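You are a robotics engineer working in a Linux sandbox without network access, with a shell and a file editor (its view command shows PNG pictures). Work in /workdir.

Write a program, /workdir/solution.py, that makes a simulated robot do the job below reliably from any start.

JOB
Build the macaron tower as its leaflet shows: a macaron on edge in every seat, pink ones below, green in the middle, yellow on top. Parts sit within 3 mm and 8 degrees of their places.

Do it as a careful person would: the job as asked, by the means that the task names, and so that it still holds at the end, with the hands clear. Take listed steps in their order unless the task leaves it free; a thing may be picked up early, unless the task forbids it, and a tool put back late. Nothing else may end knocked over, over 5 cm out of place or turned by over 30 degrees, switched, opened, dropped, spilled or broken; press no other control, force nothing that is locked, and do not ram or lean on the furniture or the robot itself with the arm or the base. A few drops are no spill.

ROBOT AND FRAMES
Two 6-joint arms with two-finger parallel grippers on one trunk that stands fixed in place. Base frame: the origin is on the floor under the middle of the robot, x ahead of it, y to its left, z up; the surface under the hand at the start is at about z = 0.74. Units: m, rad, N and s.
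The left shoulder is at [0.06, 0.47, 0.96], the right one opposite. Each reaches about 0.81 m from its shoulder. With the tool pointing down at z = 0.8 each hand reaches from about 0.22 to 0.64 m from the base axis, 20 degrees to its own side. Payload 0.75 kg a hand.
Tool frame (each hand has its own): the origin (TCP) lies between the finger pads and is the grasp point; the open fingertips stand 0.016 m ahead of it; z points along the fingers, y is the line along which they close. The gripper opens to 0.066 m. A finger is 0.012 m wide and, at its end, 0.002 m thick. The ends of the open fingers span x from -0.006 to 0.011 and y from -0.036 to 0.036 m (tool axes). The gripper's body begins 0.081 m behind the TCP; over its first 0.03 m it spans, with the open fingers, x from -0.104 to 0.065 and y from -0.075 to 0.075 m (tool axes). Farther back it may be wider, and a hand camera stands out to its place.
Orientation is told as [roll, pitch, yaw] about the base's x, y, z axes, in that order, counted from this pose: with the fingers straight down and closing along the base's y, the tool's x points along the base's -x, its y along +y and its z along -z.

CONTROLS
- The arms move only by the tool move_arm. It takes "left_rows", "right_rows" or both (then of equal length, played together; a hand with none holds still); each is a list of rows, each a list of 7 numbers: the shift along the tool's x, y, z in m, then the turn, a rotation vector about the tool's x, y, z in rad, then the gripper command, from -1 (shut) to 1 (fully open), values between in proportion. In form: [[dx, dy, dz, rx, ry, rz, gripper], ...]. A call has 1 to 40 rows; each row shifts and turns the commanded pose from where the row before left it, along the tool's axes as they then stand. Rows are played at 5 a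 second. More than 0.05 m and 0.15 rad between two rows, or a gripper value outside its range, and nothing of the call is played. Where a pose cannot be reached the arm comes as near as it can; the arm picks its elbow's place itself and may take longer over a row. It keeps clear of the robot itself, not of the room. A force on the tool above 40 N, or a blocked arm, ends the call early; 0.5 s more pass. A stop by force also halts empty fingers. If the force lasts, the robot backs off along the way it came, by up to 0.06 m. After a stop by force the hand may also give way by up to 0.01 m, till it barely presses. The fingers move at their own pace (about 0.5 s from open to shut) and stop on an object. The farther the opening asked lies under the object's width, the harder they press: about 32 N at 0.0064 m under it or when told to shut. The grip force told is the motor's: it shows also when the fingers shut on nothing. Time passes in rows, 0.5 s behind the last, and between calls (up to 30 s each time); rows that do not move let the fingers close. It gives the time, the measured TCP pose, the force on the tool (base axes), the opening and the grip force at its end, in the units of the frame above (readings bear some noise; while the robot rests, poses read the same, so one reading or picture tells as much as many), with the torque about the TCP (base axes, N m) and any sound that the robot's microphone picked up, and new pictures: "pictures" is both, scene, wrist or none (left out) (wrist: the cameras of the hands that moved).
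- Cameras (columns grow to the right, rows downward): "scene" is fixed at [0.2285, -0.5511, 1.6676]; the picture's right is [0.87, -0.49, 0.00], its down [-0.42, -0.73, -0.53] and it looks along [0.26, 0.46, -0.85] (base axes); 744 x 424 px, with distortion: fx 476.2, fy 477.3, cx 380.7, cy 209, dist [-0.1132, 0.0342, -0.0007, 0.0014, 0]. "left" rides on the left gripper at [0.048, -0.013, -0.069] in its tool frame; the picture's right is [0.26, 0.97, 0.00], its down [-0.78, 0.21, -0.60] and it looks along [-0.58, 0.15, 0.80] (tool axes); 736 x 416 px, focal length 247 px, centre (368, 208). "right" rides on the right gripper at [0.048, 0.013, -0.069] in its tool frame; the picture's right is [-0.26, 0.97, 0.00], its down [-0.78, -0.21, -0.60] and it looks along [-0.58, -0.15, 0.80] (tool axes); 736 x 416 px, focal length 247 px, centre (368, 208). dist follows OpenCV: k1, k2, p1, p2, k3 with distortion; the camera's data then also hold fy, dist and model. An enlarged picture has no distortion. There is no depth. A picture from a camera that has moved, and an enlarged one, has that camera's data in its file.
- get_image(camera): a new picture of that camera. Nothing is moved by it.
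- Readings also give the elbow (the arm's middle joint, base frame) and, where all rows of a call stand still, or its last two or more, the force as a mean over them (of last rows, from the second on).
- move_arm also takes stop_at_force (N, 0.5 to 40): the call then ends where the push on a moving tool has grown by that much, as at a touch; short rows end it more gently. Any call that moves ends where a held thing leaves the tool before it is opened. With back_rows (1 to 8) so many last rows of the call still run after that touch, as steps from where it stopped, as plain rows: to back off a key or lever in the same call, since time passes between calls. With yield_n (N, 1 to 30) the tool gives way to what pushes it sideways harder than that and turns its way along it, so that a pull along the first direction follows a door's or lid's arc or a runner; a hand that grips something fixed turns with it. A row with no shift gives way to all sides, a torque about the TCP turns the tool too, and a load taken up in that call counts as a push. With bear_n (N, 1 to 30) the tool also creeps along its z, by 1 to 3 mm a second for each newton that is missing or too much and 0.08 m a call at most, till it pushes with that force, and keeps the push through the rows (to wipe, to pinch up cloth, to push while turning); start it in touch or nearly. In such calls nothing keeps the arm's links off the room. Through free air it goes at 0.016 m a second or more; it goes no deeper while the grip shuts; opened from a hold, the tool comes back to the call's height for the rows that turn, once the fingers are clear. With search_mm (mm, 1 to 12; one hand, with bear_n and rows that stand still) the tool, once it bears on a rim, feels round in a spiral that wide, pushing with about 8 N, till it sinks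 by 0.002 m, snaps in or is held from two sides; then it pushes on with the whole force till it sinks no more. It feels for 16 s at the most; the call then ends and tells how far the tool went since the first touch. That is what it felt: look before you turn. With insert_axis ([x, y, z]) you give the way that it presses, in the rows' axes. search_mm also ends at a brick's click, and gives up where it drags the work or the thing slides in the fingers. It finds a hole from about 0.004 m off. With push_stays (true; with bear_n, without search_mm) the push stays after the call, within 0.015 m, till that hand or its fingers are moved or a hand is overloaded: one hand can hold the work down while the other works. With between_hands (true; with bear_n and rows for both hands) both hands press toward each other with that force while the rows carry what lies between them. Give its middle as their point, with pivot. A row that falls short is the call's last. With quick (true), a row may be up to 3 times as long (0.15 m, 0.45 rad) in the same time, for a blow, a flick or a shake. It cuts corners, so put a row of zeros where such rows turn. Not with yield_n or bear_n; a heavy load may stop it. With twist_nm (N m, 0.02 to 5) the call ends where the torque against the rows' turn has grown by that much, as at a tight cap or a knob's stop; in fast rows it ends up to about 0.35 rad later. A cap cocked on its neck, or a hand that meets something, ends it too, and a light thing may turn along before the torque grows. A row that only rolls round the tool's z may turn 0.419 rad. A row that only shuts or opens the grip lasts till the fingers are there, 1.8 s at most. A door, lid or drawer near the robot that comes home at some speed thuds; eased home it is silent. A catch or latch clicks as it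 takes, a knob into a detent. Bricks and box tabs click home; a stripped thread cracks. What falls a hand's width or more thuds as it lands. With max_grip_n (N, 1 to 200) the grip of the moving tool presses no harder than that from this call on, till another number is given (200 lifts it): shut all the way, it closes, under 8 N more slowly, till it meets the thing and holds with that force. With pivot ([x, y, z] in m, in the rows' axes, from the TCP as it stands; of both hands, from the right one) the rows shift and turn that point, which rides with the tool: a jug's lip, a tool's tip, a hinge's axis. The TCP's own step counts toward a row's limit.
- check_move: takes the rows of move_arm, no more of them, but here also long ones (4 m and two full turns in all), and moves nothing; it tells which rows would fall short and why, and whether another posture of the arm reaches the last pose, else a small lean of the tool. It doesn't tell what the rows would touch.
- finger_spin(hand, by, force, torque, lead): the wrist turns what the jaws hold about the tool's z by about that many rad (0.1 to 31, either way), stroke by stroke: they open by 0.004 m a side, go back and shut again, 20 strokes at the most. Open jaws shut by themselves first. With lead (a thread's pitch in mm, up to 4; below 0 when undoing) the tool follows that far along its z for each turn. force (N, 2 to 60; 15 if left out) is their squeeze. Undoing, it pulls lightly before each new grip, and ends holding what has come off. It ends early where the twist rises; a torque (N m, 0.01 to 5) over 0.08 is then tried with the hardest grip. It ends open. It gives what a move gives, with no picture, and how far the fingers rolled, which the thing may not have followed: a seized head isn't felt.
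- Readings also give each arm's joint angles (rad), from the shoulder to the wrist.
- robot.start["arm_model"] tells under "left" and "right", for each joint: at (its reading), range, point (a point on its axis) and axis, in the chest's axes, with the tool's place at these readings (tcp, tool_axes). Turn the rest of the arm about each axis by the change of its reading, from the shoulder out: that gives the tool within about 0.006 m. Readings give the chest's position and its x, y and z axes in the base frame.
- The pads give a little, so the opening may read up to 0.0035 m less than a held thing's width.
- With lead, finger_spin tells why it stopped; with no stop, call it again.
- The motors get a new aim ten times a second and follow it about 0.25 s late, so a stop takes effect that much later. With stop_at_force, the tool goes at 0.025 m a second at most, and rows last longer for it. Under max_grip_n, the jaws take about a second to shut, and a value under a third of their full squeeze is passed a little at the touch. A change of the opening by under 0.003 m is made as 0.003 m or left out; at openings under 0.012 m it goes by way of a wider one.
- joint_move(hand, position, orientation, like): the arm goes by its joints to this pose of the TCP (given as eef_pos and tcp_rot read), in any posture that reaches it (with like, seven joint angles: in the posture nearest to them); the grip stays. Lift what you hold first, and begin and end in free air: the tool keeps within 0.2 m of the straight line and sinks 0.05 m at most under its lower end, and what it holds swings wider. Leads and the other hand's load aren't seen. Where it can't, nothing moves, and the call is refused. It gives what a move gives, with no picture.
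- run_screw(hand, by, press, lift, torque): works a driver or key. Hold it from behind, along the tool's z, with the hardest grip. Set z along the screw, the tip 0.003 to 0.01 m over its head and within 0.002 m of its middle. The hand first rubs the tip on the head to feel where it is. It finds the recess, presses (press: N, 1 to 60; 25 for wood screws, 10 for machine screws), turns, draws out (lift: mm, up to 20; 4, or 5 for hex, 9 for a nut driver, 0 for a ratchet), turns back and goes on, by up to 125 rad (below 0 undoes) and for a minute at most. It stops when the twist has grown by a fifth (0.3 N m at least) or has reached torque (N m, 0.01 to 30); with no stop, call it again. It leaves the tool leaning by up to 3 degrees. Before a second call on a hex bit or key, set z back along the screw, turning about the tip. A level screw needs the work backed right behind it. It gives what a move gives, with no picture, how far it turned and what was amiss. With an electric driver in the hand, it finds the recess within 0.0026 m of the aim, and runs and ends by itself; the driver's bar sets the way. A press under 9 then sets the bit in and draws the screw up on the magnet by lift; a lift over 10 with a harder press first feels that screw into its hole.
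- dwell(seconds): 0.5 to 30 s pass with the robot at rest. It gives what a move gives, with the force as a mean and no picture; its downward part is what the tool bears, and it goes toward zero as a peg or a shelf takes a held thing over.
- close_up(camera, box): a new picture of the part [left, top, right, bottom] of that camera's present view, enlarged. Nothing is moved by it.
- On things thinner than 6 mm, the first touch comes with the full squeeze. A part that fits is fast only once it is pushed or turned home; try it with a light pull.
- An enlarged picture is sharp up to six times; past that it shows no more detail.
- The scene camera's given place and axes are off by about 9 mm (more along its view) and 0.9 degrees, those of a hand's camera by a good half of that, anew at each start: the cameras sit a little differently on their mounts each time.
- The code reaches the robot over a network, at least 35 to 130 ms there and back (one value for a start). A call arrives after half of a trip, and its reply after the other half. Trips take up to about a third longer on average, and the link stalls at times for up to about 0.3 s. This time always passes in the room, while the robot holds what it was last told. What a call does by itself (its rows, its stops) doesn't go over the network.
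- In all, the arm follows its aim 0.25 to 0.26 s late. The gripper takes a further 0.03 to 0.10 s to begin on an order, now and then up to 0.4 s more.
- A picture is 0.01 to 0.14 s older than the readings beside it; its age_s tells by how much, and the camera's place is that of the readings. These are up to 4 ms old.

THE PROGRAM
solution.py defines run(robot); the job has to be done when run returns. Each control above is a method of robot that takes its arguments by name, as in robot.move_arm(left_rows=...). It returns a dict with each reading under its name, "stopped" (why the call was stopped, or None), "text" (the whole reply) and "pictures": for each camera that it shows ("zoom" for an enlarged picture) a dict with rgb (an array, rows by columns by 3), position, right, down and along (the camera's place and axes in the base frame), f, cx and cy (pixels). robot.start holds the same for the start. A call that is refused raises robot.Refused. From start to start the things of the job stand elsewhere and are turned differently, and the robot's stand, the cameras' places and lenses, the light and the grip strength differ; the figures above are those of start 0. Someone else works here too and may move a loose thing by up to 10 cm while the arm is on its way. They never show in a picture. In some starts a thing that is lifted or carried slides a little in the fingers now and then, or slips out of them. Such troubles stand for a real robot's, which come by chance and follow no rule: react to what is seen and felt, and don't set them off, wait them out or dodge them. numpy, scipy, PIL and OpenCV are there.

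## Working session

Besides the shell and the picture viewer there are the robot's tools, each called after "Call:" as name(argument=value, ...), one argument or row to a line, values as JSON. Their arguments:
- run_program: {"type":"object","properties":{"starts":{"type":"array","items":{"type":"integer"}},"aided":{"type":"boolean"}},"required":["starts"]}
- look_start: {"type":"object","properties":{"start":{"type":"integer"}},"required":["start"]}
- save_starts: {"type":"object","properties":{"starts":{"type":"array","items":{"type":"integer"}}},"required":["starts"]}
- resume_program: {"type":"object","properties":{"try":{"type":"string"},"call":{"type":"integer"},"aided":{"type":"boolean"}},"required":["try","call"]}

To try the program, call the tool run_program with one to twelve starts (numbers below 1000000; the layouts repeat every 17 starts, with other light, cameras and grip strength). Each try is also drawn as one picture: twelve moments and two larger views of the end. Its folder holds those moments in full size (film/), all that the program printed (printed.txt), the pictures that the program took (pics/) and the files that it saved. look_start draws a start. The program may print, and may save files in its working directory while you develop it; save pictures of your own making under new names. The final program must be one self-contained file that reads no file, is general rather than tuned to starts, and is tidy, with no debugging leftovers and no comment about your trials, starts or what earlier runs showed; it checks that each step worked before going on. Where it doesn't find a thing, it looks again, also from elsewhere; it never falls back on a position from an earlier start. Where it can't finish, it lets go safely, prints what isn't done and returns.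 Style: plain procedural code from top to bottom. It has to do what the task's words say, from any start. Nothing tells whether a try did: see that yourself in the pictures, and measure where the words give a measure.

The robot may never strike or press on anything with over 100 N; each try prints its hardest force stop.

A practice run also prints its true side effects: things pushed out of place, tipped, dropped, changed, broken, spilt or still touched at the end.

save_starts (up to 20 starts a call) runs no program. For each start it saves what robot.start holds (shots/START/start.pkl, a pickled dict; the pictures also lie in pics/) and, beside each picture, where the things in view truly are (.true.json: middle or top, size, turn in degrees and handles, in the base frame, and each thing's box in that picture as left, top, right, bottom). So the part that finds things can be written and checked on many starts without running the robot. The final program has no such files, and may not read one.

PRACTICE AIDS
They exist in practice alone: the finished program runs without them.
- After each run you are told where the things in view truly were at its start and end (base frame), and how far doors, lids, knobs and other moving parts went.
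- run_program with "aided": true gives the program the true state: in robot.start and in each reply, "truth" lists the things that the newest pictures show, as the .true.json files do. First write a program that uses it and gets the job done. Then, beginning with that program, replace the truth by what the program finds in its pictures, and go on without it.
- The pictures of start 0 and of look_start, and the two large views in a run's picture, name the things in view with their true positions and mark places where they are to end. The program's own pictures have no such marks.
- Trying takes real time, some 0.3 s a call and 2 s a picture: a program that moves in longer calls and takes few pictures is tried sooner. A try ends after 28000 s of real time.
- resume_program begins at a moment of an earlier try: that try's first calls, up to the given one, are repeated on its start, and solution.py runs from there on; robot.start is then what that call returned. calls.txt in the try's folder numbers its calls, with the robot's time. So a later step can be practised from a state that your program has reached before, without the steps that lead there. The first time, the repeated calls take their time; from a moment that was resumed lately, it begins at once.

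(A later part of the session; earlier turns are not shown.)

```bash
cd /workdir && wc -l src/*.py && cat dev/build.sh && cat src/10_math.py src/20_solids.py src/25_search.py
```

```text
   64 src/10_math.py
  185 src/20_solids.py
   61 src/25_search.py
   87 src/30_parts.py
  204 src/40_arm.py
  223 src/50_seeing.py
  205 src/55_colours.py
   97 src/58_reaching.py
  175 src/60_macarons.py
  178 src/70_tiers.py
   78 src/90_run.py
 1557 total
#!/bin/bash
cd /workdir; cat src/*.py dev/trace.py "$@" > solution.py; python3 -m py_compile solution.py
import functools
import heapq

import cv2
import numpy as np
from scipy.spatial import ConvexHull
from scipy.spatial.transform import Rotation

MM = 0.001
DEG = np.pi / 180
UP = np.array([0, 0, 1.0])


# ---------------------------------------------------------------- poses (4 x 4 matrices)

def pose(shift=(0, 0, 0), turn=(0, 0, 0)):
    T = np.eye(4)
    T[:3, :3] = Rotation.from_rotvec(np.array(turn, float)).as_matrix()
    T[:3, 3] = shift
    return T


def rot_x(angle):
    return pose(turn=(angle, 0, 0))


def rot_y(angle):
    return pose(turn=(0, angle, 0))


def rot_z(angle):
    return pose(turn=(0, 0, angle))


def inv(T):
    return np.linalg.inv(T)


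def apply(T, points):
    return np.asarray(points) @ T[:3, :3].T + T[:3, 3]


def turn_of(T):
    return Rotation.from_matrix(T[:3, :3]).as_rotvec()


def yaw_of(T):
    return np.arctan2(T[1, 0] - T[0, 1], T[0, 0] + T[1, 1])


def norm(v):
    return np.linalg.norm(v, axis=-1)


def wrap(angle, period=2 * np.pi):
    return (angle + period / 2) % period - period / 2


def raised(T, height):
    return pose((0, 0, height)) @ T


def azimuth_of(v):
    return np.arctan2(v[1], v[0])

# ---------------------------------------------------------------- shapes made of convex solids

def lathe(profile, sides):
    """Corners of a solid of revolution about z, from (radius, height) pairs in mm."""
    a = np.arange(sides) * 2 * np.pi / sides
    return np.vstack([np.c_[r * np.cos(a), r * np.sin(a), np.full(sides, z)] for r, z in profile]) * MM


def box(x, y, z):
    return np.array([(a, b, c) for a in x for b in y for c in z]) * MM


def shape(solids, spacing=2.5 * MM, crease=35 * DEG, contrast=5):
    """The planes of convex solids, and points along their edges.

    Each edge point has its place, its direction, the normals on both sides, whether it is a crease, its weight,
    and the contrast from which an edge in a picture counts for it."""
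    hulls, parts = [], []
    for corners in solids:
        hull = ConvexHull(corners)
        middle = corners.mean(0)
        hulls.append((np.unique(hull.equations.round(6), axis=0), middle, norm(corners - middle).max()))
        face, side = np.nonzero(hull.neighbors > np.arange(len(hull.neighbors))[:, None])
        n1, n2 = hull.equations[face, :3], hull.equations[hull.neighbors[face, side], :3]
        a, b = corners[hull.simplices[face, (side + 1) % 3]], corners[hull.simplices[face, (side + 2) % 3]]
        count = np.where((n1 * n2).sum(1) < 0.99999, np.maximum(1, np.round(norm(b - a) / spacing)), 0).astype(int)
        k = np.repeat(np.arange(len(count)), count)
        along = np.concatenate([(np.arange(n) + 0.5) / n for n in count if n])[:, None]
        parts.append(np.c_[a[k] + along * (b - a)[k], ((b - a) / norm(b - a)[:, None])[k], n1[k], n2[k],
                           (n1 * n2).sum(1)[k] < np.cos(crease), np.minimum(1, norm(b - a)[k] / count[k] / spacing),
                           np.full(len(k), contrast)])
    return {'hulls': hulls, 'edges': np.vstack(parts)}


def blank(form):
    """A shape that hides what is behind it, but whose own edges are not looked for."""
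    return {'hulls': form['hulls'], 'edges': form['edges'][:0]}


def joined(pieces):
    """One shape from (shape, pose) pairs."""
    hulls, edges = [], []
    for form, T in pieces:
        hulls += [(planes @ inv(T), apply(T, middle), radius) for planes, middle, radius in form['hulls']]
        e = form['edges']
        edges.append(np.hstack([apply(T, e[:, :3]), *(e[:, k:k + 3] @ T[:3, :3].T for k in (3, 6, 9)), e[:, 12:]]))
    return {'hulls': hulls, 'edges': np.vstack(edges)}


def gaps(points, pieces, enough=0.03):
    """The distances from the points to the (shape, pose) pairs, counted up to enough; below 0 inside them."""
    least = np.full(len(points), enough)
    for form, T in pieces:
        p = apply(inv(T), points)
        for planes, middle, radius in form['hulls']:
            k = np.nonzero(norm(p - middle) < radius + enough)[0]
            least[k] = np.minimum(least[k], (p[k] @ planes[:, :3].T + planes[:, 3]).max(1))
    return least


def hidden(points, eye, pieces):
    """Which points are hidden from the eye by the (shape, pose) pairs."""
    result = np.zeros(len(points), bool)
    for form, T in pieces:
        p, e = apply(inv(T), points), apply(inv(T), eye)
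        ray = e - p
        for planes, middle, radius in form['hulls']:
            t = np.clip(((middle - p) * ray).sum(1) / (ray * ray).sum(1), 0, 1)
            k = np.nonzero((norm(p + t[:, None] * ray - middle) < radius) & ~result)[0]
            if len(k):
                slope = ray[k] @ planes[:, :3].T + 1e-12
                t = -(p[k] @ planes[:, :3].T + planes[:, 3] + 0.12 * MM) / slope
                result[k] = np.where(slope < 0, t, 0).max(1).clip(0) < np.where(slope > 0, t, 1).min(1).clip(None, 1)
    return result


def project(view, points):
    """Pixels and depths of points that are given in the frame of the view's camera pose."""
    p = apply(inv(view['pose']), points)
    depth = p[..., 2]
    return p[..., :2] / np.maximum(depth, 0.005)[..., None] * view['f'] + view['centre'], depth


def in_picture(view, pixels, margin=2):
    height, width = view['rgb'].shape[:2]
    return ((pixels > margin) & (pixels < [width - 1 - margin, height - 1 - margin])).all(-1)


def outline(view, form, T, others=(), margin=2):
    """The edge points of a shape that the view shows."""
    e = form['edges']
    eye = view['pose'][:3, 3]
    ray = apply(inv(T), eye) - e[:, :3]
    front1, front2 = (ray * e[:, 6:9]).sum(1) > 0, (ray * e[:, 9:12]).sum(1) > 0
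    e = e[(front1 ^ front2) | (front1 & (e[:, 12] > 0))]
    pixels, depth = project(view, apply(T, e[:, :3]))
    e = e[in_picture(view, pixels, margin) & (depth > 0.02)]
    return e[~hidden(apply(T, e[:, :3]), eye, [(form, T), *others])]


def view_of(picture):
    """A picture without distortion, with its camera's pose."""
    T = np.eye(4)
    T[:3, :3] = Rotation.from_matrix(np.c_[picture['right'], picture['down'], picture['along']]).as_matrix()
    T[:3, 3] = picture['position']
    rgb, f = np.ascontiguousarray(picture['rgb']), picture['f']
    centre = np.array([picture['cx'], picture['cy']]) - 0.5
    if picture.get('dist') is not None:
        given = np.array([[f, 0, centre[0]], [0, picture.get('fy', f), centre[1]], [0, 0, 1]])
        plain = np.array([[f, 0, centre[0]], [0, f, centre[1]], [0, 0, 1]])
        rgb = cv2.undistort(rgb, given, np.array(picture['dist'], float), None, plain)
    return {'rgb': rgb, 'pose': T, 'f': f, 'centre': centre}


def normals_of(view, points, directions):
    """Pixels of edge points, and the edges' normals in the picture."""
    pixels = project(view, points)[0]
    d = project(view, points + 0.2 * MM * directions)[0] - pixels
    return pixels, d[..., ::-1] * [-1, 1] / (norm(d)[..., None] + 1e-9)


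def edges_across(view, pixels, normals, reach, contrast):
    """Offsets and strengths (0 to 1) of the picture's edges along each normal."""
    if 'smooth' not in view:
        view['smooth'] = cv2.GaussianBlur(view['rgb'].astype(np.float32), (0, 0), 0.7)
    steps = np.arange(-reach - 2, reach + 2.1, 0.5)
    profile = 0
    for aside in (-1.5, 0, 1.5):
        at = (pixels + aside * normals[:, ::-1] * [-1, 1])[:, None] + steps[:, None] * normals[:, None]
        profile = profile + cv2.remap(view['smooth'], at.astype(np.float32), None, cv2.INTER_LINEAR,
                                      borderMode=cv2.BORDER_REPLICATE) / 3
    slope = norm(profile[:, 3:] - profile[:, :-3]) / 1.5
    before, here, after = slope[:, :-2], slope[:, 1:-1], slope[:, 2:]
    peak = (here > before) & (here >= after)
    offsets = steps[1:-4] + 0.75 + 0.25 * np.where(peak, (before - after) / (before - 2 * here + after - 1e-6), 0)
    return offsets, peak * here ** 2 / (here ** 2 + contrast[:, None] ** 2)


def match_table(offsets, strengths, grid, width):
    """For each edge point and each offset of the grid: the likeliest edge near it, and how well that bears it out."""
    strongest = np.argsort(-strengths, axis=1)[:, :8]
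    offsets, strengths = (np.take_along_axis(values, strongest, 1) for values in (offsets, strengths))
    best = (strengths[:, None] * np.exp(-0.5 * ((offsets[:, None] - grid[:, None]) / width) ** 2)).argmax(2)
    return np.take_along_axis(offsets, best, 1), np.take_along_axis(strengths, best, 1)


def stepped(T, step):
    """The pose T moved by a shift and a turn about its own axes."""
    return T @ pose(step[:3], step[3:])


def fit(view, form, T, spread, others=(), scatters=(4, 2, 0), blur=1):
    """Pulls a shape's edges onto the picture's edges; spread tells how far each of its six freedoms may go.

    Each round starts from many poses, scattered by so many pixels, and keeps the best.
    Gives the pose and the share of the outline that was found."""
    start, stiffness, dice = T, np.diag(1 / np.array(spread, float) ** 2), np.random.default_rng(0)
    for scatter in scatters:
        edges = outline(view, form, T, others)
        if len(edges) < 10:
            return T, 0
        points, weights, numbers = edges[:, :3], edges[:, 13], np.arange(len(edges))
        pixels, normals = normals_of(view, apply(T, points), edges[:, 3:6] @ T[:3, :3].T)
        J = np.array([((project(view, apply(stepped(T, step), points))[0] - pixels) * normals).sum(1)
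                      for step in np.eye(6) * 1e-5]).T / 1e-5
        reach = int(2.5 * scatter + 3 * blur)
        found, grid = edges_across(view, pixels, normals, reach, edges[:, 14]), np.arange(-reach, reach + 0.1, 0.5)
        gone = np.r_[(inv(start) @ T)[:3, 3], turn_of(inv(start) @ T)]
        cloud = inv(stiffness + 6 * J.T @ (J * weights[:, None]) / weights.sum() / (scatter + 0.01) ** 2)
        steps = dice.normal(size=(1 + int(20 * scatter), 6)) @ np.linalg.cholesky(cloud).T
        steps[0] = 0
        for width in np.array((2, 1.4, 1) if scatter else (1,)) * blur:
            offsets, strengths = match_table(*found, grid, width)
            for _ in range(4):
                moved = steps @ J.T
                k = (2 * (moved + reach)).round().astype(int).clip(0, len(grid) - 1)
                liking = weights * strengths[numbers, k] * np.exp(-0.5 * ((offsets[numbers, k] - moved) / width) ** 2)
                A = stiffness + (liking @ (J[:, :, None] * J[:, None]).reshape(-1, 36)).reshape(-1, 6, 6) / width ** 2
                b = (liking * offsets[numbers, k]) @ J / width ** 2 - stiffness @ gone
                steps = np.linalg.solve(A, b[..., None])[..., 0]
        best = (liking.sum(1) - 0.5 * ((gone + steps) ** 2 @ stiffness.diagonal())).argmax()
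        T, score = stepped(T, steps[best]), liking[best].sum() / (weights.sum() + 3)
    return T, score



def cube(reach, step):
    """Shifts on a grid, as far as reach along each axis."""
    line = np.arange(-round(reach / step), round(reach / step) + 1) * step
    return np.array(np.meshgrid(line, line, line)).reshape(3, -1).T


def best_of(fits):
    return max(fits, key=lambda result: result[1])


def edge_maps(view, blur):
    """For six directions, how near each pixel is to an edge across that direction."""
    grey = cv2.GaussianBlur(view['rgb'].astype(np.float32), (0, 0), 0.9)
    gx, gy = cv2.Sobel(grey, -1, 1, 0) / 8, cv2.Sobel(grey, -1, 0, 1) / 8
    whole = (gx ** 2 + gy ** 2).sum(2)
    maps = []
    for angle in np.arange(6) * np.pi / 6:
        c, s = np.cos(angle), np.sin(angle)
        part = ((gx * c + gy * s) ** 2).sum(2).astype(np.float32)
        beside = [cv2.warpAffine(part, np.array([[1, 0, k * c], [0, 1, k * s]]), part.shape[::-1]) for k in (-1, 1)]
        edge = ((part >= np.maximum(*beside)) * (part / (whole + 1e-6)) ** 4 * part / (part + 16)).astype(np.float32)
        near = np.minimum(1, cv2.GaussianBlur(edge, (0, 0), blur) * blur * 2.5)
        maps.append(near - 0.7 * cv2.GaussianBlur(near, (0, 0), 3 * blur))
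    return np.array(maps)


def edge_scores(view, maps, form, T, shifts, others=()):
    """How well the outline of a shape lies on the picture's edges when it is shifted from the pose T."""
    edges = outline(view, form, T, others, margin=-40)
    if len(edges) < 10:
        return np.zeros(len(shifts))
    edges = edges[np.searchsorted(np.cumsum(edges[:, 13]), np.linspace(0, edges[:, 13].sum(), 302)[1:-1])]
    points = apply(T, edges[:, :3])
    normals = normals_of(view, points, edges[:, 3:6] @ T[:3, :3].T)[1]
    direction = np.round(np.arctan2(normals[:, 1], normals[:, 0]) / (np.pi / 6)).astype(int) % 6
    into_camera = inv(view['pose']).astype(np.float32)
    p = apply(into_camera, points.astype(np.float32)) + (shifts.astype(np.float32) @ into_camera[:3, :3].T)[:, None]
    scale = view['f'] / np.maximum(p[..., 2], 0.005)
    column, row = ((p[..., k] * scale + (view['centre'][k] + 0.5)).astype(int) for k in (0, 1))
    inside = (column > 1) & (column < maps.shape[2] - 2) & (row > 1) & (row < maps.shape[1] - 2)
    return (maps[direction, row * inside, column * inside] * inside).sum(1) / (0.5 * inside.sum(1) + 150)


def search(view, form, T, reach, yaws, others=(), heights=(0,), step=3 * MM, count=3):
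    """The likeliest few poses of a shape that stands within reach of T, turned by one of the yaws."""
    maps = edge_maps(view, np.clip(0.5 * step * view['f'] / norm(T[:3, 3] - view['pose'][:3, 3]), 1, 6))
    tiles = int(np.ceil(reach / 0.07))
    middles = (2 * np.arange(tiles) + 1 - tiles) * reach / tiles
    line = np.arange(-reach / tiles, reach / tiles + step / 2, step)
    shifts = np.array([(x, y, z) for x in line for y in line for z in heights])
    starts = [pose((x, y, 0)) @ T @ rot_z(yaw) for x in middles for y in middles for yaw in yaws]
    scores = np.array([edge_scores(view, maps, form, start, shifts, others) for start in starts])
    places = np.array([start[:3, 3] + shifts for start in starts])
    poses = []
    for _ in range(count):
        i, k = np.unravel_index(scores.argmax(), scores.shape)
        poses.append(pose(shifts[k]) @ starts[i])
        scores[norm((places - places[i, k])[..., :2]) < max(2.5 * step, reach / 10)] = -1
    return poses
```

```bash
cd /workdir && cat src/30_parts.py src/40_arm.py
```

```text
# ---------------------------------------------------------------- the parts (sizes in mm)

TABLE = 0.74
LEAN = 10 * DEG
MACARON_RADIUS = 20.5 * MM


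def pocket(back_height):
    """A seat: x runs along it, y through the macaron's faces, z up from its floor."""
    walls = [np.array([(x, side * y, z) for x in (-20.4, 20.4)
                       for y, z in ((12.35, -3), (15.1, -3), (15.1, height), (12.35, height - 2))]) * MM
             for side, height in ((-1, back_height), (1, 10.75))]
    ends = [np.array([(side * x, y, z) for y in (-12.35, 12.35)
                      for x, z in ((9.7, 0), (9.7, -3), (20.4, -3), (20.4, 10.75))]) * MM for side in (-1, 1)]
    return walls + ends


def peg(height):
    """The three-cornered peg on a column; one of its long faces looks along x."""
    return np.vstack([apply(rot_z(k * 120 * DEG), np.array([(6 - cut, side * (5.77 - 0.577 * cut), height + z)]) * MM)
                      for cut, z in ((0, 0), (0, 9.5), (1.8, 12)) for k in range(3) for side in (-1, 1)])


def tier(name, count, first, ring, floor, radius, column, solids):
    floors = [rot_z((first + 360 * k / count - 90) * DEG) @ pose((0, ring * MM, floor * MM)) @ rot_x(LEAN)
              for k in range(count)]
    solids = solids + [lathe([(16.1, floor - 3.3), (14, column)], 32)]
    solids += [apply(T, solid) for T in floors for solid in pocket(17.75)]
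    return {'name': name, 'shape': shape(solids), 'radius': radius * MM, 'column': column * MM,
            'period': 360 / count * DEG, 'height': (column + 12) * MM,
            'seats': [T @ pose((0, 0, MACARON_RADIUS)) for T in floors]}


BASE = tier('base', 9, 30, 82, 18.4, 107, 68,
            [lathe([(107, 0), (107, 7.7), (103, 12)], 72), lathe([(98.3, 12), (98.3, 15)], 72), peg(68)])
MIDDLE = tier('middle tier', 6, 0, 58, 6.3, 78, 56, [lathe([(78, 0), (78, 3)], 72), peg(56)])
TOP = tier('top tier', 3, 30, 36, 6.3, 57, 56,
           [lathe([(57.1, 0), (57.1, 3)], 72), lathe([(8, 56), (6, 60)], 24),
            lathe([(6, 60), (10.6, 67.7), (5.3, 77.7)], 24)])
TOP['height'] = 78 * MM
PEG = shape([peg(0)], 1 * MM, contrast=3)


MACARON_SOLID = apply(rot_x(90 * DEG), lathe([(r, side * z) for side in (-1, 1) for r, z in (
    (7, 11.5), (13, 11.15), (17.2, 9.9), (20.1, 7.6), (20.7, 5.7))], 32))
MACARON = shape([MACARON_SOLID], crease=90 * DEG, contrast=15)
SHELL = ((7, 11.5), (13, 11.2), (17.2, 9.9), (20.3, 7.7), (20.9, 3.2))
LONE_MACARON = shape([apply(rot_x(90 * DEG), lathe(profile, 32))
                      for profile in (SHELL, [(r, -z) for r, z in SHELL], ((17, -3.2), (17, 3.2)))], 1.5 * MM, 60 * DEG, 6)
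SLOTS = [pose((x * 45.8 * MM, y * 51.9 * MM, 27.5 * MM)) for x in (-1, 0, 1) for y in (-1, 0, 1)]
SLOT_WALLS = blank(shape([apply(raised(slot, -MACARON_RADIUS), solid) for slot in SLOTS for solid in pocket(10.75)]))
RACK = {'name': 'rack', 'radius': 104 * MM, 'period': np.pi, 'height': 48 * MM, 'seats': SLOTS,
        'shape': joined([(shape([box((-69.6, 69.6), (-77.2, 77.2), (0, 4.3))], contrast=10), np.eye(4)),
                         (SLOT_WALLS, np.eye(4))])}
STRAY = {'name': 'stray macaron', 'radius': MACARON_RADIUS, 'height': MACARON_RADIUS, 'seats': [np.eye(4)],
         'shape': {'hulls': [], 'edges': MACARON['edges'][:0]}}


def finger_solids(opening):
    """Both fingers in the tool frame."""
    def inner(z):
        return 0.111 * (16 - z)

    wedge = [(x, y, z) for x, outer, z in ((9.2, 1.6, 16), (-0.9, 1.6, 16), (19.7, 27.1, -39.2), (-28.8, 24.7, -58))
             for y in (inner(z), outer)]
    knuckle = [(x, y, z) for x, z in ((19.7, -39.2), (26.9, -45.3), (27.9, -49.3), (27.7, -53), (25.7, -55.8),
                                      (21.8, -58.5), (-10, -58.5)) for y in (inner(z), 26.7)]
    root = [(x, y, z) for x in (-30, 19) for y in (8, 27) for z in (-58, -81)]
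    return [(np.array(solid) * MM + [0, opening / 2, 0]) * [1, side, 1]
            for side in (1, -1) for solid in (wedge, knuckle, root)]


def finger_shape(opening):
    """The fingers, with those of their edges that the hand's own camera shows well."""
    form = shape(finger_solids(opening), 1.5 * MM)
    x, _, z = form['edges'][:, :3].T
    form['edges'] = form['edges'][(z > -0.036) | ((z > -0.057) & ((x > 0.0205) | (x < -0.021)))]
    return form


@functools.lru_cache
def hand_shape(opening):
    """The fingers with the gripper's body and the camera."""
    body = [box((-104, 65), (-40, 40), (-200, -81)), box((-40, 40), (-75, 75), (-111, -81)),
            box((35, 62), (-28, 28), (-81, -62))]
    return shape(finger_solids(opening) + body, 4 * MM)


# ---------------------------------------------------------------- the arms

FINGERS_DOWN = rot_y(np.pi)
LOWER_LIMITS = np.array([-3.05, -1.81, 0.2, -3.05, -1.83, -3.05])
UPPER_LIMITS = np.array([3.05, 1.22, 3.1, 3.05, 2.19, 3.05])
FULL_OPENING = 0.066


def tool_pose(hand, q):
    """Forward kinematics; both arms are counted with the right arm's signs."""
    return (pose(hand['shoulder']) @ rot_z(q[0]) @ rot_y(q[1]) @ pose((0.06, 0, 0.3)) @ rot_y(q[2])
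            @ pose((0, 0, 0.3)) @ rot_z(q[3]) @ rot_y(q[4]) @ rot_z(q[5]) @ pose((0, 0, 0.1997)))


def joints_for(hand, T, like=None):
    """Inverse kinematics with the elbow up and the wrist as near to like as can be.

    Beyond the arm's length the elbow angle comes out under its limit."""
    wrist = T[:3, 3] - 0.1997 * T[:3, 2] - hand['shoulder']
    upper, kink = np.hypot(0.06, 0.3), np.arctan2(0.06, 0.3)
    bend = np.arccos(np.clip((wrist @ wrist - upper ** 2 - 0.09) / (0.6 * upper), -1, 1))
    waist = np.arctan2(wrist[1], wrist[0])
    lift = np.arctan2(norm(wrist[:2]), wrist[2]) - np.arctan2(0.3 * np.sin(bend), upper + 0.3 * np.cos(bend)) - kink
    M = (rot_z(waist) @ rot_y(lift + bend + kink))[:3, :3].T @ T[:3, :3]
    postures = [np.array([waist, lift, bend + kink, np.arctan2(s * M[1, 2], s * M[0, 2]),
                          s * np.arccos(np.clip(M[2, 2], -1, 1)), np.arctan2(s * M[2, 1], -s * M[2, 0])]) for s in (1, -1)]
    return min(postures, key=lambda q: abs(q[3] - (0 if like is None else like[3])))


def within_limits(q):
    return q.clip(LOWER_LIMITS + 0.002, UPPER_LIMITS - 0.002)


def note_readings(hand, reply):
    side = hand['side']
    T = np.eye(4)
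    T[:3, :3] = Rotation.from_euler('xyz', reply[side + '_tcp_rot']).as_matrix()
    T[:3, 3] = reply[side + '_eef_pos']
    like = np.delete(reply[side + '_joint angles'], 2) * np.where([1, 0, 0, 1, 0, 1], -hand['sign'], 1)
    hand.update(read=T @ FINGERS_DOWN, opening=reply[side + '_opening'], reply=reply)
    hand['q'] = joints_for(hand, hand['read'], like)


def new_hand(robot, side):
    start = robot.start
    hand = {'robot': robot, 'side': side, 'sign': 1 if side == 'left' else -1, 'grip': 1.0, 'bias': np.eye(4),
            'shoulder': np.array(start['chest position']) + start['arm_model'][side]['point'][1],
            'lag': np.array([[0, 14, 8, 0, 0, 0], [5, 13.5, 7.5, 2.5, 2, 5]]).T * 0.001,
            'doubt': np.array([np.diag([0.006, 0.003]) ** 2] * 6), 'anchored': False, 'held': None}
    note_readings(hand, start)
    lens = view_of(start['pictures'][side])
    given = inv(hand['read']) @ lens['pose']
    given[:3, 3] = 0.048, -0.013 * hand['sign'], -0.069
    hand.update(command=hand['read'], lens=lens, given=given, offset=hand['read'] @ given @ inv(lens['pose']))
    return hand


def play(hand, poses, **options):
    """Plays the commanded poses as rows; tells whether all were played."""
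    for first in range(0, len(poses), 40):
        rows = []
        for T in poses[first:first + 40]:
            step = inv(hand['command']) @ T
            rows.append([*step[:3, 3].tolist(), *turn_of(step).tolist(), hand['grip']])
            hand['command'] = T
        reply = hand['robot'].move_arm(**{hand['side'] + '_rows': rows}, **options)
        note_readings(hand, reply)
        if reply['stopped'] or 'out of reach' in reply['text']:
            hand.update(command=hand['read'], anchored=False)
            if 'left the tool' in reply['text']:
                hand['held'] = None
            return False
    return True


def anchor(hand):
    """Gives the arm its present pose outright, so that the rows count from a known command again."""
    robot, side = hand['robot'], hand['side']
    T = tool_pose(hand, within_limits(hand['q'] - hand['lag'][:, 0]))
    angles = Rotation.from_matrix((T @ FINGERS_DOWN)[:3, :3]).as_euler('xyz')
    try:
        reply = robot.joint_move(hand=side, position=T[:3, 3].tolist(), orientation=angles.tolist(),
                                 like=list(hand['reply'][side + '_joint angles']))
    except robot.Refused:
        trace('anchor refused')
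        return
    note_readings(hand, reply)
    hand.update(command=hand['read'] if reply['stopped'] else T, anchored=not reply['stopped'])


def rows_between(hand, q_from, q_to, speed):
    """Commanded poses along a straight line in joint space, at a speed of the TCP in m/s."""
    line = [tool_pose(hand, q_from + (q_to - q_from) * t) for t in np.linspace(0, 1, 9)]
    steps = [inv(a) @ b for a, b in zip(line, line[1:])]
    count = int(8 * max(max(norm(s[:3, 3]) * 5 / speed, norm(turn_of(s)) / min(0.14, 2 * speed)) for s in steps)) + 1
    return [tool_pose(hand, q_from + (q_to - q_from) * k / count) for k in range(1, count + 1)]


def follow(hand, path, speed, learn=True, **options):
    """Takes the joints' readings along a path.

    A joint rests off its command by its sag, and by its friction against the way it came. Both are taken up
    beforehand, and a Kalman filter learns them from where the joint ends (but not from a stretched elbow)."""
    q, command, poses = hand['q'], joints_for(hand, hand['command'], hand['q']), []
    travelled = norm(path[-1][:3] - q[:3]) + 0.3 * np.abs(path[-1] - q)
    for goal in map(within_limits, path):
        way = np.c_[np.ones(6), -np.clip((goal - q) / 0.002, -1, 1)]
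        lag = (hand['lag'] * way).sum(1)
        first, last = within_limits(q - lag), within_limits(goal - lag)
        poses += rows_between(hand, command, first, 0.2) + rows_between(hand, first, last, speed)
        q, command = goal, last
    played = play(hand, poses, **options)
    if played and learn:
        hand['doubt'][:, 0, 0] += (0.01 * travelled) ** 2 + 0.0005 ** 2
        hand['doubt'][:, 1, 1] += (0.001 * travelled) ** 2
        spread = np.einsum('jab,jb->ja', hand['doubt'], way)
        variance = (spread * way).sum(1) + 0.002 ** 2
        gain = spread / variance[:, None]
        surprise, folding = hand['q'] - q, np.array([0, -0.5, 1, 0, -0.5, 0])
        surprise -= folding * surprise[2] * np.exp(-(q[2] / 0.7) ** 4)
        hand['lag'] += gain * surprise.clip(-3 * variance ** 0.5, 3 * variance ** 0.5)[:, None]
        hand['doubt'] -= gain[:, :, None] * spread[:, None, :]
    return played


def tool_now(hand):
    """Where the tool truly is, as far as the last look tells."""
    return hand['read'] @ hand['bias']


def corrected(hand):
    """Whether a look has told the error of the readings since the hand last travelled."""
    return not np.array_equal(hand['bias'], np.eye(4))


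def joints_to(hand, T, like=None):
    return joints_for(hand, T @ inv(hand['bias']), hand['q'] if like is None else like)


def glide(hand, T, speed=0.04, **options):
    """A short move straight to a pose."""
    return follow(hand, [joints_to(hand, T)], speed, **options)


def line_up(hand, T, onward, tolerance=1 * MM):
    """Comes to a pose so that every joint's friction is already set for the move onward from there."""
    goal = joints_to(hand, T)
    before = goal - np.where(joints_to(hand, onward) > goal, 0.005, -0.005)
    for _ in range(3):
        if not (follow(hand, [before], 0.05) and follow(hand, [goal], 0.05)):
            return False
        if norm((tool_now(hand) - T)[:3, 3]) < tolerance:
            break
    trace('lined', inv(T) @ tool_now(hand))
    return True


def set_grip(hand, opening, force=200):
    hand['grip'] = float(np.clip(2 * opening / FULL_OPENING - 1, -1, 1))
    return play(hand, [hand['command']] * 3, max_grip_n=force)


def holds(hand):
    """Whether the fingers are still shut on something of the right width; if not, the hand counts as empty."""
    if hand['held'] is not None and abs(hand['opening'] - hand['width']) > 3.5 * MM:
        hand['held'] = None
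    return hand['held'] is not None


def back_off(hand, way, distances):
    start = tool_now(hand)
    return all(glide(hand, pose(way * distance) @ start, max(0.04, 2 * distance)) for distance in distances)


def strain(hand, T):
    """How near the joints come to their limits at a pose, or the wrist to being straight; over 1 is too near."""
    q = joints_to(hand, T, np.zeros(6))
    room = np.minimum(q - LOWER_LIMITS, UPPER_LIMITS - q) / [0.1, 0.1, 0.22, 1.3, 0.08, 0.2]
    return float(np.exp(1 - room.min()) + 0.7 * np.exp(-(q[4] / 0.3) ** 2))


def travel(hand, T, height, speed=0.2):
    """Goes up to a height, across, and down to a pose."""
    def high(P):
        return within_limits(joints_to(hand, raised(P, max(0, height - P[2, 3])), np.zeros(6)))

    hand['bias'] = np.eye(4)
    first, last = high(tool_now(hand)), high(T)
    if not hand['anchored']:
        follow(hand, [first], 0.1, learn=False)
        anchor(hand)
    middle = high(tool_pose(hand, (first + last) / 2))
    if np.abs(middle - (first + last) / 2).max() > 0.5:
        middle = (first + last) / 2
    return follow(hand, [first, middle, last, joints_to(hand, T, np.zeros(6))], speed)


def rest(hand, height, inward=10 * DEG):
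    """Folds the arm in front of its shoulder."""
    T = pose((*hand['shoulder'][:2], 1.0)) @ rot_z(-hand['sign'] * inward) @ pose((0.26, 0, 0)) @ FINGERS_DOWN
    return norm((tool_now(hand) - T)[:3, 3]) < 0.03 or travel(hand, T, height, 0.25)
```

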